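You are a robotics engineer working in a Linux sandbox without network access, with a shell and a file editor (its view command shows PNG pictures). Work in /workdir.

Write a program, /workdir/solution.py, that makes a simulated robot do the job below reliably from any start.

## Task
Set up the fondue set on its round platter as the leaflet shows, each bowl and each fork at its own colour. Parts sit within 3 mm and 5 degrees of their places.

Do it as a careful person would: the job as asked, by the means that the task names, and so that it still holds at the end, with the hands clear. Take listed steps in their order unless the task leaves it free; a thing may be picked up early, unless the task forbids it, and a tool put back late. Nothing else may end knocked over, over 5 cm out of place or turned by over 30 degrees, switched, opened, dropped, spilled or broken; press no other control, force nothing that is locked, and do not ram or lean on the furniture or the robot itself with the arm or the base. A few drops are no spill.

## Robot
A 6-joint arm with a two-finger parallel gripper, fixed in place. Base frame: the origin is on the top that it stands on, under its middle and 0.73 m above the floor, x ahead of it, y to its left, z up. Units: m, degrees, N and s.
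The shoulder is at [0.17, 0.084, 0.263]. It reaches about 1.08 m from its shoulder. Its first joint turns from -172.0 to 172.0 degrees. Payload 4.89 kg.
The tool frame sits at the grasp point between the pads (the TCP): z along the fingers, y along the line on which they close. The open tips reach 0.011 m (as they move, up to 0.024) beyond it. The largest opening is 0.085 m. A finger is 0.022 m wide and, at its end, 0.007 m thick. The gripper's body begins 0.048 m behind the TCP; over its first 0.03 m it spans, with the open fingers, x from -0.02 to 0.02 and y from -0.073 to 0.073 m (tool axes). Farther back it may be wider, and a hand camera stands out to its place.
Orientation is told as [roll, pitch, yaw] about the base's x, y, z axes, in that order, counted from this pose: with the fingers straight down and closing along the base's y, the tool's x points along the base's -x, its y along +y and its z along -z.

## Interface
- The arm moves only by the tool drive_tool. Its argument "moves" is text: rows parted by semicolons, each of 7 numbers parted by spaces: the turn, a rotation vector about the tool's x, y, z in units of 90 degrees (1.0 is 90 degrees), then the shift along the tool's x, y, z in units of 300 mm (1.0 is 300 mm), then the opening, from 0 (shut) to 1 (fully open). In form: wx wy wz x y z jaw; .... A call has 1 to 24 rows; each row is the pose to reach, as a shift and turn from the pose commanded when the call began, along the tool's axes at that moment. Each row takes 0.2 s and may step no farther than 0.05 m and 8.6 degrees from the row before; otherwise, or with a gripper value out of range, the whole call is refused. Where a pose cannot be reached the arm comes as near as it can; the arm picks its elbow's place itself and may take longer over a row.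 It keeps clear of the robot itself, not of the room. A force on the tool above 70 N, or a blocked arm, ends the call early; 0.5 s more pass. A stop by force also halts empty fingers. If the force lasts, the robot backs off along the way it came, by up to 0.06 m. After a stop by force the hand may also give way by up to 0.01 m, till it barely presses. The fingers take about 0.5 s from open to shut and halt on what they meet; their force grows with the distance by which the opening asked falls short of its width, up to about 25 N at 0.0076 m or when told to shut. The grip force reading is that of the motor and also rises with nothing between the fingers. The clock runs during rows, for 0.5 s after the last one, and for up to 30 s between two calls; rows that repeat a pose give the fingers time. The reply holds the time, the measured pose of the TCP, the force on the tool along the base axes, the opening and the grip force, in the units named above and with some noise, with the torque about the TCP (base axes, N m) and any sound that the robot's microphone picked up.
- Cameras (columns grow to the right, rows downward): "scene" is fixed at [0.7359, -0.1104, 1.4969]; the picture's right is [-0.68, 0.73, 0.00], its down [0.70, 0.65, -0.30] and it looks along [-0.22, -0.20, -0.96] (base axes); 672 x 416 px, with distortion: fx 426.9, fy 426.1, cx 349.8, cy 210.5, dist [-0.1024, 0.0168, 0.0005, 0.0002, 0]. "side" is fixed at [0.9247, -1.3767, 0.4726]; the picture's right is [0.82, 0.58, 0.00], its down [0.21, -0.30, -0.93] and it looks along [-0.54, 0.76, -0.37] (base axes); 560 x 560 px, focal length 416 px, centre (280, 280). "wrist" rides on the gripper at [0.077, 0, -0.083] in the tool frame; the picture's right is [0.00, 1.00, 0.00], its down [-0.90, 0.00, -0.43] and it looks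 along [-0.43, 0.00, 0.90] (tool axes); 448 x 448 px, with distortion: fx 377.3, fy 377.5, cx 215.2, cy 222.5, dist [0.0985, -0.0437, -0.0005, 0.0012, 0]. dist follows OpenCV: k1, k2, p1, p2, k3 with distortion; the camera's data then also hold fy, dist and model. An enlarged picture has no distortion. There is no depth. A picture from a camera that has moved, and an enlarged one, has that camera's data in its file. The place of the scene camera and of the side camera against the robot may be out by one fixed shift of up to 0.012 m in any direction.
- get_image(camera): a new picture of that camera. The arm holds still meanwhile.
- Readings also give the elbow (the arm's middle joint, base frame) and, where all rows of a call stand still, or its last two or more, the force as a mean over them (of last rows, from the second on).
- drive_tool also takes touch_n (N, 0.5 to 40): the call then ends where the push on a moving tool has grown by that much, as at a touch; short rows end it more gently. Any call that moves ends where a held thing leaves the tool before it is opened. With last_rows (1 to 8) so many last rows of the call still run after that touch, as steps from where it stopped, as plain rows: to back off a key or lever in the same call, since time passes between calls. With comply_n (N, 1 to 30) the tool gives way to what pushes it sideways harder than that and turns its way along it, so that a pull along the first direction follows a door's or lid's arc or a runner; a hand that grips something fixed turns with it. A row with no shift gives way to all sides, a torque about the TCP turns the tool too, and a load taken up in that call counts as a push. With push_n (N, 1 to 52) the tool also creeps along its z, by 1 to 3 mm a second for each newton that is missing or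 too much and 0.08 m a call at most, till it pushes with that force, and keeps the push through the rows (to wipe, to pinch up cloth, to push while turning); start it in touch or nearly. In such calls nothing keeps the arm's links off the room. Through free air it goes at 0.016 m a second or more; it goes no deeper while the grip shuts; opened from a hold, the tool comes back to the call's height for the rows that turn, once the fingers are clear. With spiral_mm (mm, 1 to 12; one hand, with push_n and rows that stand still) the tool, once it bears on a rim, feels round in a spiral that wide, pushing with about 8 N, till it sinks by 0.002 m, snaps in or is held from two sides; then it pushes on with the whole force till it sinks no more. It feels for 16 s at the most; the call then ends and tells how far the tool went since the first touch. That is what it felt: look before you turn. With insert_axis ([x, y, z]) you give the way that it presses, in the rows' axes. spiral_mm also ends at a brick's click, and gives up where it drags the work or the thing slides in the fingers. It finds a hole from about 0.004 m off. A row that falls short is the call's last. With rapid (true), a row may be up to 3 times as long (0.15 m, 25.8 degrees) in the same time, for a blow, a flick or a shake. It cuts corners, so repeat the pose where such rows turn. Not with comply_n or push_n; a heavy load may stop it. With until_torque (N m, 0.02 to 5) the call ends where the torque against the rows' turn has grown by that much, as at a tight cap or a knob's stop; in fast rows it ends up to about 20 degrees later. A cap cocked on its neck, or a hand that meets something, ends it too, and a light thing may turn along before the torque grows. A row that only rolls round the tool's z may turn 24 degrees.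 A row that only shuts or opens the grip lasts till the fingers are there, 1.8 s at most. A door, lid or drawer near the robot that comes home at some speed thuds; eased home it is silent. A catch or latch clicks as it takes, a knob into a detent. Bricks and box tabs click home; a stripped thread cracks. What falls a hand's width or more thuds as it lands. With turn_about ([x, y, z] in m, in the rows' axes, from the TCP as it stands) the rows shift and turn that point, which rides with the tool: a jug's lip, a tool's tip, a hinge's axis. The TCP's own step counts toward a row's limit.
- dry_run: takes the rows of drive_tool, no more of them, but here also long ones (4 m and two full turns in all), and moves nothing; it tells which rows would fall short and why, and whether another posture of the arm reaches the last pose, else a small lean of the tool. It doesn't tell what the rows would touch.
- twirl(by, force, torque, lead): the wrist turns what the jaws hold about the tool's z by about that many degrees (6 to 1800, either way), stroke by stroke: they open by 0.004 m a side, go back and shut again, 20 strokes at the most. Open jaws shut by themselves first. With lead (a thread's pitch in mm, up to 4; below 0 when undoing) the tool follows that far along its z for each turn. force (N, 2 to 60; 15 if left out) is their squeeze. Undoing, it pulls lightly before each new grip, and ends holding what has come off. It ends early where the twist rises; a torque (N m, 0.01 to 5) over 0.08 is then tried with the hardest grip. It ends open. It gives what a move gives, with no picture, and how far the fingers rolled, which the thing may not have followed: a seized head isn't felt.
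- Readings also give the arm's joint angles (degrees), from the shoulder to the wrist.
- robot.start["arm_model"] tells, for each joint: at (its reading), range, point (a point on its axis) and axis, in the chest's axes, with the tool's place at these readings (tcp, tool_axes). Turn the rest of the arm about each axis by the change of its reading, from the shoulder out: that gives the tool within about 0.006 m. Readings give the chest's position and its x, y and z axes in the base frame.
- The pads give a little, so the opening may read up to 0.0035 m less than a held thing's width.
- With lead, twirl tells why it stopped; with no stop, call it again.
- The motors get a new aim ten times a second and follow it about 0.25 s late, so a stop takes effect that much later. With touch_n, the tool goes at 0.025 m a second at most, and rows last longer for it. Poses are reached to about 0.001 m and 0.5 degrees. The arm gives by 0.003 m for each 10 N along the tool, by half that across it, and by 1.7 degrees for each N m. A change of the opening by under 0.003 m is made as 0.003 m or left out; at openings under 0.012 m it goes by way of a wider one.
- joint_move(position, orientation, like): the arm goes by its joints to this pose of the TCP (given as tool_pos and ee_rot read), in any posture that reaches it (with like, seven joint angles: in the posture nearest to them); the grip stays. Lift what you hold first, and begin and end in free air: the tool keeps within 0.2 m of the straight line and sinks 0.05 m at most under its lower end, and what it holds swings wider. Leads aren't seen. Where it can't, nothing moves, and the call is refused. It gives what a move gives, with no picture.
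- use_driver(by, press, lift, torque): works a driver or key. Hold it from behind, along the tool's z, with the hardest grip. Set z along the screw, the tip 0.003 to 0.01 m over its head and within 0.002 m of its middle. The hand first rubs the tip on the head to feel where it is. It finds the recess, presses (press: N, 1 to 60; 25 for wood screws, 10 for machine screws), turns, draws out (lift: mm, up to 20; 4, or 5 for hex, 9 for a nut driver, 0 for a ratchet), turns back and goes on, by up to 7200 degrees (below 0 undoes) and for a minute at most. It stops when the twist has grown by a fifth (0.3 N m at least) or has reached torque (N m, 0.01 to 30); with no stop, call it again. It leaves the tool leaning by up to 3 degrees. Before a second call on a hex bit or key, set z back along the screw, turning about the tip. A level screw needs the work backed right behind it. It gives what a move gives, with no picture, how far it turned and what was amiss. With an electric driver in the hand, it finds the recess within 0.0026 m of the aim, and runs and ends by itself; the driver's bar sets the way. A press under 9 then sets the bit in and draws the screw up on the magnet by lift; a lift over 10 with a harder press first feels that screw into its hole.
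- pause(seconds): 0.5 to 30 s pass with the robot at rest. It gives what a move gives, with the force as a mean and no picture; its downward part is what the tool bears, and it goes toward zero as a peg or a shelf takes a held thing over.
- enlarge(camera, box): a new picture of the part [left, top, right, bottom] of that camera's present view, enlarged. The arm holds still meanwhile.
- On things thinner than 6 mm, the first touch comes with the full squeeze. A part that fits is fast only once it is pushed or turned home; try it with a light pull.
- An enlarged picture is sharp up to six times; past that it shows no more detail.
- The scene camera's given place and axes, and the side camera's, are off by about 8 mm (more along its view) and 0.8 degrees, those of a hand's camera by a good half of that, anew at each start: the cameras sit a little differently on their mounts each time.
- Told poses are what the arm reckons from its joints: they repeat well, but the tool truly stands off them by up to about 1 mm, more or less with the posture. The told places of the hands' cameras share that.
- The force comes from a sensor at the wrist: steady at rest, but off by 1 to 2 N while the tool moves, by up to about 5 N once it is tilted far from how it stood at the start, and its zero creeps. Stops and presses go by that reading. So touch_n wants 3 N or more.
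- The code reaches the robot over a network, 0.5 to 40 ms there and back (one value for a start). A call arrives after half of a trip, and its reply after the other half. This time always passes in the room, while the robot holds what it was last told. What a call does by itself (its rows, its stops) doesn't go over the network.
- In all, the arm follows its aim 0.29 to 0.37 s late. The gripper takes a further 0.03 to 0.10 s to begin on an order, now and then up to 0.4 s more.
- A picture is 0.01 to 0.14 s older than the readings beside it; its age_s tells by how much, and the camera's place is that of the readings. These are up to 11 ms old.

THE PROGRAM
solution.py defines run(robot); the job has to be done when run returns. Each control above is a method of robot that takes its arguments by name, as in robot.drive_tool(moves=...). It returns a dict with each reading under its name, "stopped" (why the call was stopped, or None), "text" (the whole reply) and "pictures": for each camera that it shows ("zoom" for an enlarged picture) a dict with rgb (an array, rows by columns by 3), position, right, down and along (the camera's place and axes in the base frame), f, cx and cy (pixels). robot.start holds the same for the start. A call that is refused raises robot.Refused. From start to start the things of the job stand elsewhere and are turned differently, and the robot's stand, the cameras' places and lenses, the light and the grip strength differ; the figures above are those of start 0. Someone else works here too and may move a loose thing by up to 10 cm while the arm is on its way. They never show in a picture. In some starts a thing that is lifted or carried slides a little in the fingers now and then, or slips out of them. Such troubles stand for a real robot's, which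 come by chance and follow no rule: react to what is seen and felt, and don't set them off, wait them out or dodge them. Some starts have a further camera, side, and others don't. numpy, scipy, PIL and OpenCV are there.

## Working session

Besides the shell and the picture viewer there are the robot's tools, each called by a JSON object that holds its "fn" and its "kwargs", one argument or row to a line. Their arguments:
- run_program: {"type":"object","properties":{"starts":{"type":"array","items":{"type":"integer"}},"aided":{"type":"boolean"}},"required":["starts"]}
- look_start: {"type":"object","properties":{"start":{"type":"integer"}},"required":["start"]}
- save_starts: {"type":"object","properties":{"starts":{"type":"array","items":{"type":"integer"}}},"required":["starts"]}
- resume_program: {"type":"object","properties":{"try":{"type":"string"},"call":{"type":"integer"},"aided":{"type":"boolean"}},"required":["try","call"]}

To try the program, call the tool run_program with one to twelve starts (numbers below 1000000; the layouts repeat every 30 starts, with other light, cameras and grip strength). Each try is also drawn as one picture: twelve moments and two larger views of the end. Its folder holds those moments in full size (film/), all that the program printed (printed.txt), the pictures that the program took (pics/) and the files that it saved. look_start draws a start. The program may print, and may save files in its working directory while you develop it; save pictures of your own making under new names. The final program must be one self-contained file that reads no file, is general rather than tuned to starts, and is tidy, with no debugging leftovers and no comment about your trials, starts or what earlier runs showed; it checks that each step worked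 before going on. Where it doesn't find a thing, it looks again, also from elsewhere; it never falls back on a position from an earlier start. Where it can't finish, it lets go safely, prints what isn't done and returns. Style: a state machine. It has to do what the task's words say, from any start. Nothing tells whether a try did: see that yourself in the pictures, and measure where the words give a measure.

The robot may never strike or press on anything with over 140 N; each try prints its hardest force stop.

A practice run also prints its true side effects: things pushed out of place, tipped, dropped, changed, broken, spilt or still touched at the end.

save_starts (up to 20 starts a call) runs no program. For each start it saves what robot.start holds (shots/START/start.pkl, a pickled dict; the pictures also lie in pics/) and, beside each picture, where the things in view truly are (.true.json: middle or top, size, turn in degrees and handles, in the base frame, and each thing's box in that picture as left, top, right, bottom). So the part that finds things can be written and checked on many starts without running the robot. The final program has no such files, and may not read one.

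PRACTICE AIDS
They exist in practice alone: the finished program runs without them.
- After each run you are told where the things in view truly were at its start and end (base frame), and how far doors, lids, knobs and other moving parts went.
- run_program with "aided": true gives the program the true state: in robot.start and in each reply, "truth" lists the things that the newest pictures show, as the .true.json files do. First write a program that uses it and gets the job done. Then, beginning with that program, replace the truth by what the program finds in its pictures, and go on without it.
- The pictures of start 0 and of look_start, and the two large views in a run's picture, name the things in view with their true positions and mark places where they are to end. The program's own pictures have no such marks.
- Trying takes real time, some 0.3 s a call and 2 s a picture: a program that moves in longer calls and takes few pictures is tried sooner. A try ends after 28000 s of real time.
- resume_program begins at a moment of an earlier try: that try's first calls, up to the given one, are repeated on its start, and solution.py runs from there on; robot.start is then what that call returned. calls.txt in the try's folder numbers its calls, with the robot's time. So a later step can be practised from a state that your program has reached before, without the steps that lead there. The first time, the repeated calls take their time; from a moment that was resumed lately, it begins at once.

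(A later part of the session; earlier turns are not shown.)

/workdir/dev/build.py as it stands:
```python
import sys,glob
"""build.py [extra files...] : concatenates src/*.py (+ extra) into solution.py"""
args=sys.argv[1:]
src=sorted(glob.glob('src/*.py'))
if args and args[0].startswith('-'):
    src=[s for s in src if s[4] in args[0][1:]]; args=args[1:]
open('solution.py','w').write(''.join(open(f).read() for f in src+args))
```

```bash
cd /workdir; python3 dev/build.py; cp solution.py tmp/solution_052.py; rm -rf tmp/src_052; cp -r src tmp/src_052; awk 'length>120' solution.py; python3 -m pyflakes solution.py 2>&1 | head; sed -n 1,30p solution.py; grep -n "#" solution.py | grep -v -- "-----" ; grep -n "open(\|pickle\|truth\|print(" solution.py
```

```text
python3.13: No module named pyflakes
"""Sets up the fondue set on its platter, in the leaflet's order, guided by the wrist camera.

Poses are 4 x 4 matrices in the base frame; lengths are in metres and angles in degrees.
A part's own frame has its origin in the middle of its foot and z along its axis.
"""
import enum
import functools
import itertools

import cv2
import numpy as np
from scipy.optimize import linear_sum_assignment
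from scipy.spatial.transform import Rotation


# ------------------------------------------------------------------ geometry

UP = np.array([0.0, 0.0, 1.0])
FINGERS_DOWN = np.diag([-1.0, 1.0, -1.0])
norm = np.linalg.norm


def unit(v):
    return np.asarray(v, float) / norm(v)


def wrap(angle, period=360.0):
    return (angle + period / 2) % period - period / 2


132:# Rough solids for keeping clear: cylinders given by both ends and the radius.
150:# Smallest turn about its axis that leaves a part looking the same (0: any turn does).
484:# Width between the pads, opening on the way in, and the lowest level the finger tips may reach.
718:# Ranges of hue (degrees), saturation and brightness.
1386:        if thing.kind == "bowl":  # One that rides on the rim of its seat shows it only from near and aslant.
1450:# The shoulder swings through the place of the forks. Their rack has to be drawn at least so far ahead
1451:# for the arm to work at the platter, to reach out to the large parts, and to stretch out fully.
1454:# A fork set down in the middle of its tube falls aslant. Set flat against the wall, with its cap this far
1455:# from the tube's axis, it stays upright.
1488:            print(f"{state.name}: {setback}")
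1494:        print(f"Giving up: {reason}")
2078:            print(f"The hand could not be drawn back: {setback}")
2086:        print("Not done: " + "; ".join(undone) if undone else "The fondue set is set up.")
```

{"fn": "run_program", "kwargs": {
  "starts": [254,255,256,257,258,259,260,261,262,263,264,265]
}}

```text
start 254: the program ran to its end; ended at 1272 s after 794 calls; force stops 0; side effects: none; picture: runs/052_start254/film.png
truly, at the start (base frame, m): fondue platter middle [0.31, -0.49, 0.041], turned 89.0 degrees; spirit burner middle [0.468, -0.254, 0.023], turned 38.0 degrees; burner top middle [0.335, -0.265, 0.02], turned -171.0 degrees; iron pot stand middle [0.423, -0.734, 0.052], turned 90.0 degrees; fondue pot middle [0.208, -0.878, 0.051], turned 115.0 degrees; splash ring middle [0.461, -0.919, 0.022], turned -86.0 degrees; red sauce bowl middle [0.343, -0.101, 0.026], turned -29.0 degrees; red fondue fork middle [0.247, -0.17, 0.123], turned 90.0 degrees; yellow sauce bowl middle [0.536, -0.16, 0.018], turned 97.0 degrees; yellow fondue fork middle [0.247, -0.05, 0.123], turned 90.0 degrees; green sauce bowl middle [0.34, -0.017, 0.026], turned -85.0 degrees; green fondue fork middle [0.247, -0.25, 0.123], turned 90.0 degrees; blue sauce bowl middle [0.443, -0.035, 0.026], turned 90.0 degrees; blue fondue fork middle [0.247, -0.09, 0.123], turned 90.0 degrees; white sauce bowl middle [0.443, -0.111, 0.026], turned 90.0 degrees; white fondue fork middle [0.247, -0.13, 0.123], turned 90.0 degrees
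truly, at the end (base frame, m): fondue platter middle [0.31, -0.49, 0.041], turned 89.0 degrees; spirit burner middle [0.31, -0.49, 0.037], turned 38.0 degrees; burner top middle [0.31, -0.491, 0.057], turned 179.0 degrees; iron pot stand middle [0.31, -0.49, 0.066], turned 89.0 degrees; fondue pot middle [0.335, -0.449, 0.145], turned 60.0 degrees; splash ring middle [0.31, -0.49, 0.195], turned -91.0 degrees; red sauce bowl middle [0.202, -0.489, 0.04], turned -105.0 degrees; red fondue fork middle [0.204, -0.425, 0.137], turned 89.0 degrees; yellow sauce bowl middle [0.257, -0.394, 0.04], turned 67.0 degrees; yellow fondue fork middle [0.314, -0.364, 0.137], turned 90.0 degrees; green sauce bowl middle [0.366, -0.397, 0.04], turned -101.0 degrees; green fondue fork middle [0.418, -0.428, 0.137], turned 89.0 degrees; blue sauce bowl middle [0.418, -0.491, 0.04], turned 89.0 degrees; blue fondue fork middle [0.419, -0.554, 0.137], turned 89.0 degrees; white sauce bowl middle [0.363, -0.583, 0.04], turned 89.0 degrees; white fondue fork middle [0.309, -0.616, 0.137], turned 89.0 degrees
The fondue set is set up.

start 255: the program ran to its end; ended at 1514 s after 866 calls; force stops 0; side effects: none; picture: runs/052_start255/film.png
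truly, at the start (base frame, m): fondue platter middle [0.288, -0.479, 0.041], turned 91.0 degrees; spirit burner middle [0.439, -0.258, 0.023], turned 92.0 degrees; burner top middle [0.351, -0.261, 0.02], turned 92.0 degrees; iron pot stand middle [0.42, -0.729, 0.052], turned 88.0 degrees; fondue pot middle [0.207, -0.805, 0.051], turned 180.0 degrees; splash ring middle [0.429, -0.919, 0.022], turned -98.0 degrees; red sauce bowl middle [0.345, -0.109, 0.026], turned 92.0 degrees; red fondue fork middle [0.24, -0.172, 0.123], turned 92.0 degrees; yellow sauce bowl middle [0.436, -0.182, 0.026], turned 92.0 degrees; yellow fondue fork middle [0.236, -0.052, 0.123], turned 92.0 degrees; green sauce bowl middle [0.342, -0.033, 0.026], turned 92.0 degrees; green fondue fork middle [0.244, -0.252, 0.123], turned 92.0 degrees; blue sauce bowl middle [0.43, -0.03, 0.026], turned 92.0 degrees; blue fondue fork middle [0.237, -0.092, 0.123], turned 92.0 degrees; white sauce bowl middle [0.531, -0.125, 0.018], turned 86.0 degrees; white fondue fork middle [0.239, -0.132, 0.123], turned 92.0 degrees
truly, at the end (base frame, m): fondue platter middle [0.288, -0.479, 0.041], turned 91.0 degrees; spirit burner middle [0.288, -0.48, 0.037], turned 93.0 degrees; burner top middle [0.288, -0.479, 0.057], turned 91.0 degrees; iron pot stand middle [0.288, -0.479, 0.066], turned 90.0 degrees; fondue pot middle [0.312, -0.438, 0.145], turned 61.0 degrees; splash ring middle [0.288, -0.48, 0.195], turned -149.0 degrees; red sauce bowl middle [0.18, -0.481, 0.04], turned 18.0 degrees; red fondue fork middle [0.18, -0.418, 0.137], turned 91.0 degrees; yellow sauce bowl middle [0.233, -0.387, 0.04], turned 3.0 degrees; yellow fondue fork middle [0.289, -0.353, 0.137], turned 93.0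 degrees; green sauce bowl middle [0.341, -0.385, 0.04], turned 17.0 degrees; green fondue fork middle [0.399, -0.415, 0.137], turned 78.0 degrees; blue sauce bowl middle [0.396, -0.477, 0.04], turned 63.0 degrees; blue fondue fork middle [0.4, -0.54, 0.137], turned 90.0 degrees; white sauce bowl middle [0.343, -0.571, 0.04], turned 58.0 degrees; white fondue fork middle [0.287, -0.605, 0.137], turned 91.0 degrees
The fondue set is set up.

start 256: the program ran to its end; ended at 1159 s after 709 calls; force stops 0; side effects: none; picture: runs/052_start256/film.png
truly, at the start (base frame, m): fondue platter middle [0.303, -0.479, 0.041], turned 95.0 degrees; spirit burner middle [0.42, -0.261, 0.023], turned 84.0 degrees; burner top middle [0.539, -0.162, 0.012], turned -14.0 degrees; iron pot stand middle [0.44, -0.749, 0.052], turned 84.0 degrees; fondue pot middle [0.173, -0.89, 0.051], turned -156.0 degrees; splash ring middle [0.425, -0.909, 0.022], turned 84.0 degrees; red sauce bowl middle [0.371, -0.132, 0.026], turned -172.0 degrees; red fondue fork middle [0.25, -0.17, 0.123], turned 90.0 degrees; yellow sauce bowl middle [0.445, -0.188, 0.026], turned 90.0 degrees; yellow fondue fork middle [0.249, -0.05, 0.123], turned 90.0 degrees; green sauce bowl middle [0.376, -0.014, 0.026], turned -165.0 degrees; green fondue fork middle [0.25, -0.25, 0.123], turned 90.0 degrees; blue sauce bowl middle [0.458, -0.013, 0.026], turned -78.0 degrees; blue fondue fork middle [0.249, -0.09, 0.123], turned 90.0 degrees; white sauce bowl middle [0.445, -0.112, 0.026], turned 90.0 degrees; white fondue fork middle [0.25, -0.13, 0.123], turned 90.0 degrees
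truly, at the end (base frame, m): fondue platter middle [0.303, -0.479, 0.041], turned 95.0 degrees; spirit burner middle [0.303, -0.479, 0.037], turned 74.0 degrees; burner top middle [0.303, -0.479, 0.057], turned 5.0 degrees; iron pot stand middle [0.303, -0.479, 0.066], turned 94.0 degrees; fondue pot middle [0.323, -0.435, 0.145], turned 65.0 degrees; splash ring middle [0.303, -0.479, 0.195], turned 95.0 degrees; red sauce bowl middle [0.195, -0.488, 0.04], turned 134.0 degrees; red fondue fork middle [0.191, -0.424, 0.137], turned 95.0 degrees; yellow sauce bowl middle [0.241, -0.39, 0.04], turned 37.0 degrees; yellow fondue fork middle [0.294, -0.352, 0.137], turned 100.0 degrees; green sauce bowl middle [0.349, -0.382, 0.04], turned -179.0 degrees; green fondue fork middle [0.408, -0.407, 0.137], turned 93.0 degrees; blue sauce bowl middle [0.41, -0.471, 0.04], turned -89.0 degrees; blue fondue fork middle [0.418, -0.533, 0.137], turned 94.0 degrees; white sauce bowl middle [0.365, -0.567, 0.04], turned 110.0 degrees; white fondue fork middle [0.311, -0.604, 0.137], turned 99.0 degrees
CARRY: stopped in row 4: the held thing left the tool; the commanded pose is now the measured one
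The fondue set is set up.

start 257: the program ran to its end; ended at 1313 s after 809 calls; force stops 0; side effects: none; picture: runs/052_start257/film.png
truly, at the start (base frame, m): fondue platter middle [0.31, -0.435, 0.041], turned 93.0 degrees; spirit burner middle [0.522, -0.171, 0.015], turned -12.0 degrees; burner top middle [0.355, -0.213, 0.02], turned 90.0 degrees; iron pot stand middle [0.43, -0.681, 0.052], turned 90.0 degrees; fondue pot middle [0.14, -0.74, 0.042], turned -174.0 degrees; splash ring middle [0.457, -0.878, 0.022], turned 131.0 degrees; red sauce bowl middle [0.355, -0.061, 0.026], turned 90.0 degrees; red fondue fork middle [0.247, -0.12, 0.123], turned 90.0 degrees; yellow sauce bowl middle [0.443, -0.137, 0.026], turned 90.0 degrees; yellow fondue fork middle [0.247, 0.0, 0.123], turned 90.0 degrees; green sauce bowl middle [0.393, 0.036, 0.026], turned 134.0 degrees; green fondue fork middle [0.247, -0.2, 0.123], turned 90.0 degrees; blue sauce bowl middle [0.517, 0.027, 0.018], turned -132.0 degrees; blue fondue fork middle [0.247, -0.04, 0.123], turned 90.0 degrees; white sauce bowl middle [0.443, -0.061, 0.026], turned 90.0 degrees; white fondue fork middle [0.247, -0.08, 0.123], turned 90.0 degrees
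truly, at the end (base frame, m): fondue platter middle [0.31, -0.435, 0.041], turned 93.0 degrees; spirit burner middle [0.311, -0.435, 0.037], turned 20.0 degrees; burner top middle [0.311, -0.435, 0.057], turned 93.0 degrees; iron pot stand middle [0.311, -0.435, 0.066], turned 92.0 degrees; fondue pot middle [0.333, -0.393, 0.145], turned 62.0 degrees; splash ring middle [0.311, -0.436, 0.195], turned 92.0 degrees; red sauce bowl middle [0.203, -0.439, 0.04], turned 47.0 degrees; red fondue fork middle [0.201, -0.377, 0.137], turned 93.0 degrees; yellow sauce bowl middle [0.253, -0.344, 0.04], turned 93.0 degrees; yellow fondue fork middle [0.307, -0.309, 0.137], turned 94.0 degrees; green sauce bowl middle [0.36, -0.338, 0.04], turned 137.0 degrees; green fondue fork middle [0.418, -0.366, 0.137], turned 93.0 degrees; blue sauce bowl middle [0.418, -0.43, 0.04], turned -99.0 degrees; blue fondue fork middle [0.425, -0.493, 0.137], turned 97.0 degrees; white sauce bowl middle [0.369, -0.525, 0.04], turned 93.0 degrees; white fondue fork middle [0.314, -0.561, 0.137], turned 93.0 degrees
APPROACH: the blue bowl is not where it was seen
LOWER: the stand does not go down into its place
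STRAIGHTEN: there is no free way
The fondue set is set up.

start 258: the program ran to its end; ended at 1522 s after 891 calls; force stops 0; side effects: none; picture: runs/052_start258/film.png
truly, at the start (base frame, m): fondue platter middle [0.288, -0.479, 0.041], turned 90.0 degrees; spirit burner middle [0.529, -0.244, 0.015], turned 105.0 degrees; burner top middle [0.355, -0.263, 0.02], turned 90.0 degrees; iron pot stand middle [0.43, -0.731, 0.052], turned 90.0 degrees; fondue pot middle [0.211, -0.874, 0.051], turned 105.0 degrees; splash ring middle [0.47, -0.916, 0.022], turned -111.0 degrees; red sauce bowl middle [0.355, -0.111, 0.026], turned 90.0 degrees; red fondue fork middle [0.247, -0.17, 0.123], turned 90.0 degrees; yellow sauce bowl middle [0.443, -0.187, 0.026], turned 90.0 degrees; yellow fondue fork middle [0.247, -0.05, 0.123], turned 90.0 degrees; green sauce bowl middle [0.322, -0.026, 0.026], turned -156.0 degrees; green fondue fork middle [0.247, -0.25, 0.123], turned 90.0 degrees; blue sauce bowl middle [0.443, -0.035, 0.026], turned 90.0 degrees; blue fondue fork middle [0.247, -0.09, 0.123], turned 90.0 degrees; white sauce bowl middle [0.521, -0.074, 0.018], turned -89.0 degrees; white fondue fork middle [0.247, -0.13, 0.123], turned 90.0 degrees
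truly, at the end (base frame, m): fondue platter middle [0.288, -0.479, 0.041], turned 90.0 degrees; spirit burner middle [0.289, -0.48, 0.037], turned 105.0 degrees; burner top middle [0.288, -0.48, 0.057], turned 90.0 degrees; iron pot stand middle [0.288, -0.48, 0.066], turned 90.0 degrees; fondue pot middle [0.311, -0.438, 0.145], turned 60.0 degrees; splash ring middle [0.287, -0.48, 0.195], turned -92.0 degrees; red sauce bowl middle [0.18, -0.479, 0.04], turned 31.0 degrees; red fondue fork middle [0.181, -0.417, 0.137], turned 91.0 degrees; yellow sauce bowl middle [0.234, -0.387, 0.04], turned 15.0 degrees; yellow fondue fork middle [0.289, -0.353, 0.137], turned 90.0 degrees; green sauce bowl middle [0.342, -0.386, 0.04], turned -171.0 degrees; green fondue fork middle [0.398, -0.416, 0.137], turned 89.0 degrees; blue sauce bowl middle [0.396, -0.48, 0.04], turned 60.0 degrees; blue fondue fork middle [0.395, -0.543, 0.137], turned 88.0 degrees; white sauce bowl middle [0.342, -0.573, 0.04], turned -119.0 degrees; white fondue fork middle [0.286, -0.606, 0.137], turned 91.0 degrees
APPROACH: there is no room to take hold of the red fork
The fondue set is set up.

start 259: the program ran to its end; ended at 698 s after 425 calls; force stops 0; side effects: none; picture: runs/052_start259/film.png
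truly, at the start (base frame, m): fondue platter middle [0.298, -0.476, 0.041], turned 91.0 degrees; spirit burner middle [0.536, -0.161, 0.015], turned -85.0 degrees; burner top middle [0.355, -0.263, 0.02], turned 90.0 degrees; iron pot stand middle [0.43, -0.74, 0.052], turned 95.0 degrees; fondue pot middle [0.262, -0.812, 0.051], turned 97.0 degrees; splash ring middle [0.504, -0.926, 0.021], turned 51.0 degrees; red sauce bowl middle [0.355, -0.111, 0.026], turned 90.0 degrees; red fondue fork middle [0.247, -0.17, 0.123], turned 90.0 degrees; yellow sauce bowl middle [0.443, -0.187, 0.026], turned 90.0 degrees; yellow fondue fork middle [0.247, -0.05, 0.123], turned 90.0 degrees; green sauce bowl middle [0.355, -0.035, 0.026], turned 90.0 degrees; green fondue fork middle [0.247, -0.25, 0.123], turned 90.0 degrees; blue sauce bowl middle [0.493, -0.022, 0.024], turned 108.0 degrees; blue fondue fork middle [0.247, -0.09, 0.123], turned 90.0 degrees; white sauce bowl middle [0.443, -0.111, 0.026], turned 90.0 degrees; white fondue fork middle [0.247, -0.13, 0.123], turned 90.0 degrees
truly, at the end (base frame, m): fondue platter middle [0.253, -0.514, 0.041], turned 91.0 degrees; spirit burner middle [0.253, -0.515, 0.037], turned -83.0 degrees; burner top middle [0.253, -0.515, 0.057], turned 91.0 degrees; iron pot stand middle [0.253, -0.515, 0.066], turned 91.0 degrees; fondue pot middle [0.276, -0.472, 0.145], turned 62.0 degrees; splash ring middle [0.504, -0.926, 0.021], turned 51.0 degrees; red sauce bowl middle [0.145, -0.517, 0.04], turned 32.0 degrees; red fondue fork middle [0.25, -0.174, 0.123], turned 92.0 degrees; yellow sauce bowl middle [0.197, -0.422, 0.04], turned 106.0 degrees; yellow fondue fork middle [0.245, -0.053, 0.123], turned 92.0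 degrees; green sauce bowl middle [0.304, -0.42, 0.04], turned 17.0 degrees; green fondue fork middle [0.253, -0.254, 0.123], turned 92.0 degrees; blue sauce bowl middle [0.36, -0.511, 0.04], turned 109.0 degrees; blue fondue fork middle [0.246, -0.093, 0.123], turned 92.0 degrees; white sauce bowl middle [0.31, -0.607, 0.04], turned 92.0 degrees; white fondue fork middle [0.248, -0.133, 0.123], turned 92.0 degrees
CHOOSE: there is no room to take hold of the ring or what is in its way
CHOOSE: there is no room to take hold of the ring or what is in its way
CHOOSE: there is no room to take hold of the ring or what is in its way
CHOOSE: there is no room to take hold of the ring or what is in its way
CHOOSE: there is no room to take hold of the ring or what is in its way
CHOOSE: there is no room to take hold of the ring or what is in its way
CHOOSE: there is no room to take hold of the ring or what is in its way
Giving up: the ring could not be set in its place
Not done: the ring is not in its place; the red fork is not in its place; the purple fork is not in its place; the white fork is not in its place; the blue fork is not in its place; the yellow fork is not in its place; the green fork is not in its place

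start 260: the program ran to its end; ended at 1815 s after 1060 calls; force stops 0; side effects: none; picture: runs/052_start260/film.png
truly, at the start (base frame, m): fondue platter middle [0.247, -0.478, 0.041], turned 93.0 degrees; spirit burner middle [0.487, -0.183, 0.015], turned -172.0 degrees; burner top middle [0.307, -0.264, 0.02], turned 90.0 degrees; iron pot stand middle [0.431, -0.721, 0.049], turned -98.0 degrees; fondue pot middle [0.186, -0.868, 0.05], turned 177.0 degrees; splash ring middle [0.438, -0.932, 0.02], turned -72.0 degrees; red sauce bowl middle [0.32, -0.115, 0.026], turned 95.0 degrees; red fondue fork middle [0.2, -0.17, 0.123], turned 90.0 degrees; yellow sauce bowl middle [0.395, -0.188, 0.026], turned 90.0 degrees; yellow fondue fork middle [0.2, -0.05, 0.123], turned 90.0 degrees; green sauce bowl middle [0.307, -0.036, 0.026], turned 90.0 degrees; green fondue fork middle [0.2, -0.25, 0.123], turned 90.0 degrees; blue sauce bowl middle [0.429, -0.017, 0.026], turned -32.0 degrees; blue fondue fork middle [0.2, -0.09, 0.123], turned 90.0 degrees; white sauce bowl middle [0.395, -0.112, 0.026], turned 90.0 degrees; white fondue fork middle [0.2, -0.13, 0.123], turned 90.0 degrees
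truly, at the end (base frame, m): fondue platter middle [0.217, -0.485, 0.041], turned 94.0 degrees; spirit burner middle [0.218, -0.485, 0.037], turned -170.0 degrees; burner top middle [0.217, -0.485, 0.057], turned 94.0 degrees; iron pot stand middle [0.217, -0.485, 0.066], turned -147.0 degrees; fondue pot middle [0.239, -0.443, 0.145], turned 63.0 degrees; splash ring middle [0.217, -0.485, 0.195], turned -146.0 degrees; red sauce bowl middle [0.11, -0.492, 0.04], turned 39.0 degrees; red fondue fork middle [0.102, -0.429, 0.137], turned 87.0 degrees; yellow sauce bowl middle [0.158, -0.395, 0.04], turned 139.0 degrees; yellow fondue fork middle [0.21, -0.359, 0.137], turned 91.0 degrees; green sauce bowl middle [0.266, -0.388, 0.04], turned 18.0 degrees; green fondue fork middle [0.322, -0.415, 0.137], turned 94.0 degrees; blue sauce bowl middle [0.324, -0.478, 0.04], turned -28.0 degrees; blue fondue fork middle [0.332, -0.54, 0.137], turned 94.0 degrees; white sauce bowl middle [0.277, -0.575, 0.04], turned 123.0 degrees; white fondue fork middle [0.227, -0.61, 0.137], turned 95.0 degrees
LIFT: stopped in row 5: the held thing left the tool; the commanded pose is now the measured one
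STRAIGHTEN: there is no free way
The fondue set is set up.

start 261: the program ran to its end; ended at 1676 s after 994 calls; force stops 0; side effects: none; picture: runs/052_start261/film.png
truly, at the start (base frame, m): fondue platter middle [0.296, -0.48, 0.041], turned 90.0 degrees; spirit burner middle [0.548, -0.256, 0.015], turned 71.0 degrees; burner top middle [0.357, -0.264, 0.02], turned 90.0 degrees; iron pot stand middle [0.478, -0.736, 0.05], turned -112.0 degrees; fondue pot middle [0.254, -0.806, 0.051], turned -89.0 degrees; splash ring middle [0.404, -0.929, 0.022], turned 89.0 degrees; red sauce bowl middle [0.412, -0.108, 0.026], turned -179.0 degrees; red fondue fork middle [0.25, -0.17, 0.123], turned 90.0 degrees; yellow sauce bowl middle [0.445, -0.188, 0.026], turned 90.0 degrees; yellow fondue fork middle [0.25, -0.05, 0.123], turned 90.0 degrees; green sauce bowl middle [0.357, -0.036, 0.026], turned 90.0 degrees; green fondue fork middle [0.25, -0.25, 0.123], turned 90.0 degrees; blue sauce bowl middle [0.445, -0.036, 0.026], turned 90.0 degrees; blue fondue fork middle [0.25, -0.09, 0.123], turned 90.0 degrees; white sauce bowl middle [0.546, -0.126, 0.018], turned 66.0 degrees; white fondue fork middle [0.25, -0.13, 0.123], turned 90.0 degrees
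truly, at the end (base frame, m): fondue platter middle [0.296, -0.48, 0.041], turned 90.0 degrees; spirit burner middle [0.296, -0.481, 0.037], turned 72.0 degrees; burner top middle [0.297, -0.48, 0.057], turned 90.0 degrees; iron pot stand middle [0.297, -0.481, 0.066], turned -150.0 degrees; fondue pot middle [0.321, -0.439, 0.145], turned 59.0 degrees; splash ring middle [0.296, -0.48, 0.195], turned 91.0 degrees; red sauce bowl middle [0.189, -0.482, 0.04], turned 152.0 degrees; red fondue fork middle [0.184, -0.418, 0.137], turned 90.0 degrees; yellow sauce bowl middle [0.242, -0.388, 0.04], turned 15.0 degrees; yellow fondue fork middle [0.298, -0.354, 0.137], turned 91.0 degrees; green sauce bowl middle [0.35, -0.387, 0.04], turned 91.0 degrees; green fondue fork middle [0.408, -0.417, 0.137], turned 87.0 degrees; blue sauce bowl middle [0.404, -0.479, 0.04], turned 120.0 degrees; blue fondue fork middle [0.408, -0.543, 0.137], turned 90.0 degrees; white sauce bowl middle [0.351, -0.574, 0.04], turned 36.0 degrees; white fondue fork middle [0.3, -0.606, 0.137], turned 90.0 degrees
The fondue set is set up.

start 262: the program ran to its end; ended at 1364 s after 816 calls; force stops 0; side effects: none; picture: runs/052_start262/film.png
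truly, at the start (base frame, m): fondue platter middle [0.289, -0.471, 0.041], turned 89.0 degrees; spirit burner middle [0.443, -0.263, 0.023], turned 90.0 degrees; burner top middle [0.355, -0.263, 0.02], turned 90.0 degrees; iron pot stand middle [0.489, -0.732, 0.05], turned -6.0 degrees; fondue pot middle [0.169, -0.856, 0.051], turned -116.0 degrees; splash ring middle [0.456, -0.926, 0.022], turned 62.0 degrees; red sauce bowl middle [0.355, -0.111, 0.026], turned 90.0 degrees; red fondue fork middle [0.247, -0.17, 0.123], turned 90.0 degrees; yellow sauce bowl middle [0.443, -0.187, 0.026], turned 90.0 degrees; yellow fondue fork middle [0.247, -0.05, 0.123], turned 90.0 degrees; green sauce bowl middle [0.32, -0.026, 0.026], turned 40.0 degrees; green fondue fork middle [0.247, -0.25, 0.123], turned 90.0 degrees; blue sauce bowl middle [0.441, -0.017, 0.026], turned 167.0 degrees; blue fondue fork middle [0.247, -0.09, 0.123], turned 90.0 degrees; white sauce bowl middle [0.541, -0.171, 0.018], turned -52.0 degrees; white fondue fork middle [0.247, -0.13, 0.123], turned 90.0 degrees
truly, at the end (base frame, m): fondue platter middle [0.289, -0.471, 0.041], turned 89.0 degrees; spirit burner middle [0.289, -0.472, 0.037], turned 104.0 degrees; burner top middle [0.288, -0.472, 0.057], turned 89.0 degrees; iron pot stand middle [0.289, -0.472, 0.066], turned -31.0 degrees; fondue pot middle [0.312, -0.431, 0.145], turned 59.0 degrees; splash ring middle [0.288, -0.472, 0.195], turned 88.0 degrees; red sauce bowl middle [0.181, -0.47, 0.04], turned -16.0 degrees; red fondue fork middle [0.183, -0.407, 0.137], turned 96.0 degrees; yellow sauce bowl middle [0.235, -0.377, 0.04], turned 14.0 degrees; yellow fondue fork middle [0.292, -0.345, 0.137], turned 89.0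 degrees; green sauce bowl middle [0.345, -0.379, 0.04], turned 10.0 degrees; green fondue fork middle [0.401, -0.41, 0.137], turned 89.0 degrees; blue sauce bowl middle [0.397, -0.474, 0.04], turned 136.0 degrees; blue fondue fork middle [0.399, -0.536, 0.137], turned 96.0 degrees; white sauce bowl middle [0.341, -0.565, 0.04], turned -78.0 degrees; white fondue fork middle [0.289, -0.597, 0.137], turned 89.0 degrees
The fondue set is set up.

start 263: the program ran to its end; ended at 1200 s after 749 calls; force stops 0; side effects: none; picture: runs/052_start263/film.png
truly, at the start (base frame, m): fondue platter middle [0.321, -0.468, 0.041], turned 89.0 degrees; spirit burner middle [0.469, -0.238, 0.023], turned 90.0 degrees; burner top middle [0.355, -0.263, 0.02], turned 90.0 degrees; iron pot stand middle [0.479, -0.738, 0.05], turned -94.0 degrees; fondue pot middle [0.278, -0.816, 0.051], turned 94.0 degrees; splash ring middle [0.443, -0.907, 0.022], turned 94.0 degrees; red sauce bowl middle [0.355, -0.111, 0.026], turned 90.0 degrees; red fondue fork middle [0.247, -0.17, 0.123], turned 90.0 degrees; yellow sauce bowl middle [0.431, -0.149, 0.026], turned 170.0 degrees; yellow fondue fork middle [0.247, -0.05, 0.123], turned 90.0 degrees; green sauce bowl middle [0.355, -0.035, 0.026], turned 90.0 degrees; green fondue fork middle [0.247, -0.25, 0.123], turned 90.0 degrees; blue sauce bowl middle [0.443, -0.035, 0.026], turned 90.0 degrees; blue fondue fork middle [0.247, -0.09, 0.123], turned 90.0 degrees; white sauce bowl middle [0.526, -0.123, 0.018], turned 121.0 degrees; white fondue fork middle [0.247, -0.13, 0.123], turned 90.0 degrees
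truly, at the end (base frame, m): fondue platter middle [0.321, -0.468, 0.041], turned 89.0 degrees; spirit burner middle [0.321, -0.469, 0.037], turned 74.0 degrees; burner top middle [0.321, -0.468, 0.057], turned 89.0 degrees; iron pot stand middle [0.321, -0.468, 0.066], turned -151.0 degrees; fondue pot middle [0.345, -0.427, 0.145], turned 59.0 degrees; splash ring middle [0.32, -0.467, 0.195], turned 88.0 degrees; red sauce bowl middle [0.213, -0.466, 0.04], turned 14.0 degrees; red fondue fork middle [0.21, -0.403, 0.137], turned 89.0 degrees; yellow sauce bowl middle [0.268, -0.374, 0.04], turned 64.0 degrees; yellow fondue fork middle [0.325, -0.342, 0.137], turned 89.0 degrees; green sauce bowl middle [0.376, -0.375, 0.04], turned 14.0 degrees; green fondue fork middle [0.432, -0.408, 0.137], turned 88.0 degrees; blue sauce bowl middle [0.428, -0.471, 0.04], turned 59.0 degrees; blue fondue fork middle [0.427, -0.534, 0.137], turned 89.0 degrees; white sauce bowl middle [0.372, -0.563, 0.04], turned 120.0 degrees; white fondue fork middle [0.32, -0.594, 0.137], turned 89.0 degrees
The fondue set is set up.

start 264: the program ran to its end; ended at 1278 s after 769 calls; force stops 0; side effects: none; picture: runs/052_start264/film.png
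truly, at the start (base frame, m): fondue platter middle [0.254, -0.473, 0.041], turned 89.0 degrees; spirit burner middle [0.407, -0.266, 0.023], turned 14.0 degrees; burner top middle [0.307, -0.264, 0.02], turned 90.0 degrees; iron pot stand middle [0.383, -0.759, 0.052], turned 89.0 degrees; fondue pot middle [0.122, -0.829, 0.05], turned 180.0 degrees; splash ring middle [0.379, -0.92, 0.022], turned 89.0 degrees; red sauce bowl middle [0.307, -0.112, 0.026], turned 90.0 degrees; red fondue fork middle [0.2, -0.17, 0.123], turned 90.0 degrees; yellow sauce bowl middle [0.395, -0.188, 0.026], turned 90.0 degrees; yellow fondue fork middle [0.2, -0.05, 0.123], turned 90.0 degrees; green sauce bowl middle [0.261, -0.021, 0.026], turned -31.0 degrees; green fondue fork middle [0.2, -0.25, 0.123], turned 90.0 degrees; blue sauce bowl middle [0.395, -0.036, 0.026], turned 90.0 degrees; blue fondue fork middle [0.2, -0.09, 0.123], turned 90.0 degrees; white sauce bowl middle [0.478, -0.139, 0.018], turned -15.0 degrees; white fondue fork middle [0.2, -0.13, 0.123], turned 90.0 degrees
truly, at the end (base frame, m): fondue platter middle [0.254, -0.473, 0.041], turned 89.0 degrees; spirit burner middle [0.254, -0.473, 0.037], turned 13.0 degrees; burner top middle [0.254, -0.473, 0.057], turned 88.0 degrees; iron pot stand middle [0.254, -0.473, 0.066], turned 88.0 degrees; fondue pot middle [0.279, -0.432, 0.145], turned 59.0 degrees; splash ring middle [0.254, -0.473, 0.195], turned 88.0 degrees; red sauce bowl middle [0.146, -0.471, 0.04], turned 44.0 degrees; red fondue fork middle [0.149, -0.407, 0.137], turned 89.0 degrees; yellow sauce bowl middle [0.203, -0.378, 0.04], turned 14.0 degrees; yellow fondue fork middle [0.259, -0.347, 0.137], turned 89.0 degrees;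 green sauce bowl middle [0.311, -0.381, 0.04], turned -47.0 degrees; green fondue fork middle [0.366, -0.413, 0.137], turned 88.0 degrees; blue sauce bowl middle [0.362, -0.475, 0.04], turned 59.0 degrees; blue fondue fork middle [0.363, -0.539, 0.137], turned 89.0 degrees; white sauce bowl middle [0.306, -0.568, 0.04], turned -38.0 degrees; white fondue fork middle [0.252, -0.599, 0.137], turned 89.0 degrees
CARRY: stopped in row 5: the held thing left the tool; the commanded pose is now the measured one
CARRY: stopped in row 7: the held thing left the tool; the commanded pose is now the measured one
The fondue set is set up.

start 265: the program ran to its end; ended at 1078 s after 653 calls; force stops 0; side effects: none; picture: runs/052_start265/film.png
truly, at the start (base frame, m): fondue platter middle [0.299, -0.478, 0.041], turned 89.0 degrees; spirit burner middle [0.443, -0.263, 0.023], turned 90.0 degrees; burner top middle [0.355, -0.263, 0.02], turned 90.0 degrees; iron pot stand middle [0.431, -0.741, 0.052], turned 92.0 degrees; fondue pot middle [0.215, -0.874, 0.052], turned -3.0 degrees; splash ring middle [0.438, -0.901, 0.022], turned 92.0 degrees; red sauce bowl middle [0.355, -0.111, 0.026], turned 90.0 degrees; red fondue fork middle [0.247, -0.17, 0.123], turned 90.0 degrees; yellow sauce bowl middle [0.443, -0.187, 0.026], turned 90.0 degrees; yellow fondue fork middle [0.247, -0.05, 0.123], turned 90.0 degrees; green sauce bowl middle [0.348, -0.03, 0.026], turned -97.0 degrees; green fondue fork middle [0.247, -0.25, 0.123], turned 90.0 degrees; blue sauce bowl middle [0.467, -0.031, 0.026], turned 77.0 degrees; blue fondue fork middle [0.247, -0.09, 0.123], turned 90.0 degrees; white sauce bowl middle [0.443, -0.111, 0.026],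 turned 90.0 degrees; white fondue fork middle [0.247, -0.13, 0.123], turned 90.0 degrees
truly, at the end (base frame, m): fondue platter middle [0.299, -0.478, 0.041], turned 89.0 degrees; spirit burner middle [0.3, -0.478, 0.037], turned 119.0 degrees; burner top middle [0.3, -0.477, 0.057], turned 89.0 degrees; iron pot stand middle [0.299, -0.478, 0.066], turned 89.0 degrees; fondue pot middle [0.324, -0.437, 0.145], turned 59.0 degrees; splash ring middle [0.3, -0.478, 0.195], turned 89.0 degrees; red sauce bowl middle [0.191, -0.477, 0.04], turned 29.0 degrees; red fondue fork middle [0.193, -0.413, 0.137], turned 89.0 degrees; yellow sauce bowl middle [0.247, -0.383, 0.04], turned 15.0 degrees; yellow fondue fork middle [0.303, -0.352, 0.137], turned 89.0 degrees; green sauce bowl middle [0.354, -0.385, 0.04], turned -98.0 degrees; green fondue fork middle [0.412, -0.416, 0.137], turned 90.0 degrees; blue sauce bowl middle [0.407, -0.479, 0.04], turned 76.0 degrees; blue fondue fork middle [0.41, -0.542, 0.137], turned 89.0 degrees; white sauce bowl middle [0.352, -0.572, 0.04], turned 89.0 degrees; white fondue fork middle [0.296, -0.603, 0.137], turned 90.0 degrees
The fondue set is set up.
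```

```bash
cd /workdir; head -2 tmp/m047.txt; cat dev/measure.py; cat src/d_grasp.py; sed -n 1,175p src/c_arm.py
```

```text
242|254 482 86|254 482|255 482|255 483 86|280 443 57|254 483 146|147 475|152 413|207 385|265 357|315 393|365 425|362 490|361 552|302 578|249 608
243|322 470 91|322 470|322 470|323 470 -29|346 428 61|322 470 90|214 471|215 408|267 378|322 344|375 376|432 406|430 468|430 532|377 563|325 597
"""measure.py FILE: lines 'start | platter x y yaw | burner | top | stand x y yaw | pot x y yaw | ring x y yaw | then bowl,fork for red yellow green blue white' in mm (y without sign)"""
import sys,numpy as np
SEAT=dict(red=90,yellow=30,green=330,blue=270,white=210); TUBE=dict(red=60,yellow=0,green=300,blue=240,white=180)
pol=lambda r,a:r*np.array([np.cos(np.radians(a)),np.sin(np.radians(a))]); wrap=lambda a,p:(a+p/2)%p-p/2; F=[]
for line in open(sys.argv[1]):
    f=[np.array(x.split(),float) for x in line.split('|')]; xy=lambda v:v[:2]*[1,-1]; c=xy(f[1]); bowls=[xy(f[7+2*i]) for i in range(5)]; forks=[xy(f[8+2*i]) for i in range(5)]
    yaw=min(f[1][2]+np.linspace(-.5,.5,21),key=lambda y:sum(np.sum((b-c-pol(107.7,y+a))**2) for b,a in zip(bowls,SEAT.values())))
    d=lambda p,g:np.linalg.norm(p-g)
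    fo=[d(p,c+pol(125.7,yaw+a)) for p,a in zip(forks,TUBE.values())]; F+=fo
    print(int(f[0][0]),'burner %.1f top %.1f stand %.1f/%.1f pot %.1f/%.1f ring %.1f/%.1f'%(d(xy(f[2]),c),d(xy(f[3]),c),d(xy(f[4]),c),wrap(f[4][2]-yaw,120),d(xy(f[5])-pol(48,f[5][2]),c),wrap(f[5][2]-yaw+30,360),d(xy(f[6]),c),wrap(f[6][2]-yaw,60)),
      'bowls max %.1f'%max(d(b,c+pol(107.7,yaw+a)) for b,a in zip(bowls,SEAT.values())),'forks',np.round(fo,1))
print('forks mean %.2f sd %.2f max %.1f, over 3: %d of %d'%(np.mean(F),np.std(F),max(F),sum(np.array(F)>3),len(F)))


# ------------------------------------------------------------------ choosing how to hold a part

# Width between the pads, opening on the way in, and the lowest level the finger tips may reach.
GRIPS = dict(burner=(0.058, 0.070, 0.011), top=(0.031, 0.046, 0.0115), bowl=(0.058, 0.070, 0.013),
             stand=(0.014, 0.034, 0.062), pot=(0.0065, 0.026, 0.060), ring=(0.055, 0.072, 0.0165),
             fork=(0.012, 0.025, 0.198))
APPROACH = 0.06


def grips_for(kind):
    """Tool poses in the part's frame that hold it, with a cost for being unsteady or hard to watch."""
    width, _, floor = GRIPS[kind]
    pitches = dict(fork=(8, 15), ring=(15, 25, 35, 45, 52)).get(kind, (15, 25, 35, 45))
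    yaws = dict(fork=(90, 270), ring=range(0, 360, 6)).get(kind, range(0, 360, 15))
    for pitch in (0, *pitches, *np.negative(pitches)):
        lean = np.radians(pitch)
        height = floor + finger_reach(width) * np.cos(lean) + 0.011 * abs(np.sin(lean))
        cost = abs(pitch) / 45 + max(-pitch, 0) / 20
        for yaw in yaws:
            if kind not in ("stand", "pot"):
                yield hand_pose(height * UP, yaw, pitch), cost
            elif kind == "stand" or abs(wrap(yaw)) > 40:
                for side in (90, -90):
                    hides_handle = kind == "pot" and not 0 < wrap(yaw) * side / 90 < 65
                    rim = LEG_CIRCLE if kind == "stand" else 0.061
                    yield hand_pose(polar(rim, yaw, height), yaw + side, pitch), cost + hides_handle


def backed_off(pose, distance):
    return shifted(pose, -distance * pose[:3, 2])


def room_to_work(space, pose, opening, rise):
    """Room for going in to the pose, opening or shutting there, and lifting."""
    poses = [pose, backed_off(pose, 0.02), backed_off(pose, APPROACH), shifted(pose, rise / 2 * UP),
             shifted(pose, rise * UP)]
    return space.room(poses, opening, give_up=0.0)


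def choose_release(space, kind, in_hand, goal, present):
    """Of the turns that leave the goal the same, the one with good room and little turning: score and turn."""
    best = (-np.inf, None)
    present_yaw = lean_and_yaw(present)[1]
    for turn in range(0, 360, SYMMETRY[kind] or 15):
        pose = goal @ spun(turn) @ inverse(in_hand)
        room = room_to_work(space, pose, GRIPS[kind][1], 0.07)
        askew = kind == "fork" and turn % 90 != 0
        score = min(room, 0.012) / 0.003 - abs(lean_and_yaw(pose)[1] - present_yaw) / 240 - askew
        if room > 0 and score > best[0]:
            best = (score, turn)
    return best


def choose_grip(space, thing, goal, present):
    """The grip that leaves the most room both where the part is and where it is to go: score and grip."""
    present_yaw = lean_and_yaw(present)[1]
    ranked = []
    for grip, cost in grips_for(thing.kind):
        pose = thing.pose @ grip
        room = room_to_work(space, pose, GRIPS[thing.kind][1], 0.07)
        if room > 0:
            cost += abs(lean_and_yaw(pose)[1] - present_yaw) / 480
            cost += 0.8 * sum(norm(pose[:3, :3] - axes) < 0.3 for axes in thing.failed_grips)
            ranked.append((min(room, 0.012) / 0.003 - cost, grip))
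    best, best_score = None, -np.inf
    for score, grip in sorted(ranked, key=lambda entry: -entry[0])[:80]:
        if score + 4 <= best_score + 0.15:
            break
        score += choose_release(space, thing.kind, inverse(grip), goal, thing.pose @ grip)[0]
        if score > best_score:
            best, best_score = grip, score
    return best_score, best


# ------------------------------------------------------------------ the arm's shape and its clearance

FULL_OPENING = 0.085
SHOULDER = np.array([0.06, 0.0, 0.263])
UPPER_ARM, FOREARM = 0.425, 0.392
LINK_RADII = np.array([0.080, 0.080, 0.065, 0.060, 0.046])
ARM_MARGIN = 0.008
MAST_ANGLE = -105.0


def posture(pose):
    """Joint angles (1, 2, 4, 5, 6, 7) and the links' end points, or None out of reach."""
    tcp, x, y, z = pose[:3, 3], pose[:3, 0], pose[:3, 1], pose[:3, 2]
    wrist = tcp - 0.242 * z - SHOULDER
    if np.hypot(*wrist[:2]) < 0.2:
        return None
    j1 = np.arctan2(wrist[1], wrist[0]) - np.arcsin(0.134 / np.hypot(*wrist[:2]))
    ahead = np.array([np.cos(j1), np.sin(j1), 0])
    side = np.array([-ahead[1], ahead[0], 0])
    if abs(z @ side) > 0.95:
        return None
    link = unit(z[2] * -ahead + (z @ ahead) * UP)
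    knuckle = wrist - 0.1 * link
    out, up = knuckle @ ahead, knuckle[2]
    bend = (out ** 2 + up ** 2 - UPPER_ARM ** 2 - FOREARM ** 2) / (2 * UPPER_ARM * FOREARM)
    if not -0.92 < bend < 0.965:
        return None
    j4 = np.arccos(bend)
    j2 = np.arctan2(out, up) - np.arctan2(FOREARM * np.sin(j4), UPPER_ARM + FOREARM * bend)
    j5 = j2 + j4 + np.arctan2(link[2], link @ ahead)
    joints = np.degrees([j1, j2, j4, j5, np.arccos(z @ side), np.arctan2(y @ link, -x @ link)])
    if joints[0] < MAST_ANGLE or abs(joints[5]) > 168 or not -55 < joints[3] < 200:
        return None
    elbow = UPPER_ARM * (np.sin(j2) * ahead + np.cos(j2) * UP)
    links = [(0.138 * side, elbow + 0.138 * side), (elbow + 0.007 * side, knuckle - 0.127 * side),
             (knuckle - 0.127 * side, knuckle), (knuckle, wrist), (wrist, wrist + 0.11 * z)]
    return joints, np.array(links) + SHOULDER


def finger_reach(gap):
    """How far the finger tips stand out beyond the TCP."""
    return np.sqrt(0.0572 ** 2 - (gap / 2 - 0.005) ** 2) - 0.0332


def hand_boxes(gap):
    """Boxes in the tool frame, for y >= 0: pad, finger, linkage, body and camera mount."""
    tip, half = finger_reach(gap), gap / 2
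    boxes = np.array([[-0.011, half, tip - 0.02, 0.011, half + 0.010, tip],
                      [-0.012, half, tip - 0.04, 0.012, half + 0.016, tip - 0.018],
                      [-0.020, max(half - 0.012, 0), -0.05, 0.020, half + 0.031, tip - 0.036],
                      [-0.020, -0.1, -0.100, 0.020, 0.062 + 0.13 * gap, -0.048],
                      [-0.042, -0.1, -0.150, 0.042, 0.042, -0.075],
                      [-0.064, -0.1, -0.116, 0.103, 0.024, -0.072]])
    return boxes[:, :3], boxes[:, 3:]


def load_distance(solids, points):
    """Signed distances from points, given in a part's frame, to that part."""
    nearest = []
    for start, end, radius in solids:
        length = norm(end - start)
        along = (points - start) @ (end - start) / length
        across = norm(points - start - np.outer(along / length, end - start), axis=1)
        outside = np.stack([across - radius, np.maximum(-along, along - length)], 1)
        nearest.append(norm(np.maximum(outside, 0), axis=1) + np.minimum(outside.max(1), 0))
    return np.min(nearest, 0)


class Space:
    """Tells how much room the arm, the hand and a held part have among the obstacles."""

    def __init__(self, balls):
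        self.points, self.radii = balls[:, :3], balls[:, 3]

    def arm_room(self, pose):
        found = posture(pose)
        if found is None:
            return -1.0
        room = 1.0
        for (start, end), radius in zip(found[1], LINK_RADII):
            low = min(start[2], end[2])
            near = self.points[:, 2] > low - radius - 0.05
            gaps = line_distance(self.points[near], start, end) - self.radii[near]
            room = min(room, gaps.min(initial=low - TRAY_TOP) - radius - ARM_MARGIN)
        return room

    def hand_room(self, pose, gap):
        low, high = hand_boxes(gap)
        local = apply(inverse(pose), self.points)
        local[:, 1] = abs(local[:, 1])
        near = (abs(local - [0.02, 0, -0.06]) < [0.14, 0.13, 0.14]).all(1)
        gaps = box_distance(local[near], low, high).min(1) - self.radii[near]
        rise = pose[2, :3] * [1, -np.sign(pose[2, 1]), 1]
        lowest = pose[2, 3] + (np.where(rise > 0, low, high) @ rise).min()
        return gaps.min(initial=lowest + 0.005)

    def load_room(self, pose, kind):
        local = apply(inverse(pose), self.points)
        near = norm(local, axis=1) < 0.3
        gaps = load_distance(SOLIDS[kind], local[near]) - self.radii[near]
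        balls = OUTLINES[kind]
        return gaps.min(initial=(apply(pose, balls[:, :3])[:, 2] - balls[:, 3]).min() - TRAY_TOP)

    def room(self, poses, gap, load=None, give_up=-0.02):
        """The least room along the poses; load is (kind, the part's pose in the tool frame)."""
        least = 1.0
        for pose in poses:
            least = min(least, self.arm_room(pose))
            if least > give_up:
                least = min(least, self.hand_room(pose, gap))
            if least > give_up and load:
                least = min(least, self.load_room(pose @ load[1], load[0]))
            if least <= give_up:
                break
        return least


def lean_and_yaw(pose):
    """Splits the tool's orientation; the yaw is unwound as the last joint has to turn."""
    lean = swing(-UP, pose[:3, 2])
    yaw = azimuth(rotation(-lean) @ -pose[:3, 0])
    wrist = pose[:3, 3] - 0.242 * pose[:3, 2] - SHOULDER
    found = posture(pose)
    natural = found[0][0] - found[0][5] if found else azimuth(wrist) - 15
    return lean, natural + wrap(yaw - natural)


def between(start, end, step=0.045, turn=8.0):
    """Poses along the straight way from one pose (left out) to another."""
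    (lean0, yaw0), (lean1, yaw1) = lean_and_yaw(start), lean_and_yaw(end)
    shift = end[:3, 3] - start[:3, 3]
    count = int(max(norm(shift) / step, (abs(yaw1 - yaw0) + norm(lean1 - lean0)) / turn) + 0.999)
    return [frame(start[:3, 3] + f * shift,
                  rotation(lean0 + f * (lean1 - lean0)) @ rotation((yaw0 + f * (yaw1 - yaw0)) * UP) @ FINGERS_DOWN)
            for f in np.linspace(0, 1, max(count, 1) + 1)[1:]]


def along_way(corners, step=0.045, turn=8.0):
    return [pose for start, end in zip(corners, corners[1:]) for pose in between(start, end, step, turn)]


def detours(start, end, limit):
    """Corners to put between two poses, from the shortest way to ever wider ones; none is ahead of the limit."""
    def at_height(pose, z):
        return shifted(pose, max(z - pose[2, 3], 0) * UP)

    yield []
    low, middle = min(start[2, 3], end[2, 3]), (start[:3, 3] + end[:3, 3]) / 2
    bends = [out for out in (0.035, 0.07, 0.11, 0.15) if middle[0] + out < limit]
    ways = itertools.product((0.015, 0.035, 0.05, 0.07, 0.12, 0.18, 0.25, 0.32), [0, *bends])
    for rise, out in sorted(ways, key=lambda way: way[0] + way[1] / 2):
        above_start, above_end = at_height(start, low + rise), at_height(end, low + rise)
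        halfway = between(above_start, above_end, 0.01)
        bend = [shifted(halfway[len(halfway) // 2], [out, 0, 0])] if out else []
        yield [above_start, *bend, above_end]
    random = np.random.default_rng(0)
    for _ in range(120):
        z = low + random.uniform(0.02, 0.32)
        via = np.minimum([*(middle[:2] + random.normal([0.06, 0], 0.1)), z], [limit, np.inf, np.inf])
        yield [at_height(start, z * random.integers(2)), frame(via, start[:3, :3]),
               frame(via, end[:3, :3]), at_height(end, z * random.integers(2))]


def find_way(space, start, end, gap, load, limit):
    """Corners of a short way between two poses, or None. Only near its ends may it be tight."""
    ends = [(pose[:3, 3], max(space.room([pose], gap, load), -0.03)) for pose in (start, end)]
    if ends[1][1] < 0:
        return None
    for wanted in (0.014, 0.004):
        for vias in detours(start, end, limit):
            corners = [start]
            for pose in vias + [end]:
                if not np.allclose(pose, corners[-1], atol=1e-4):
```

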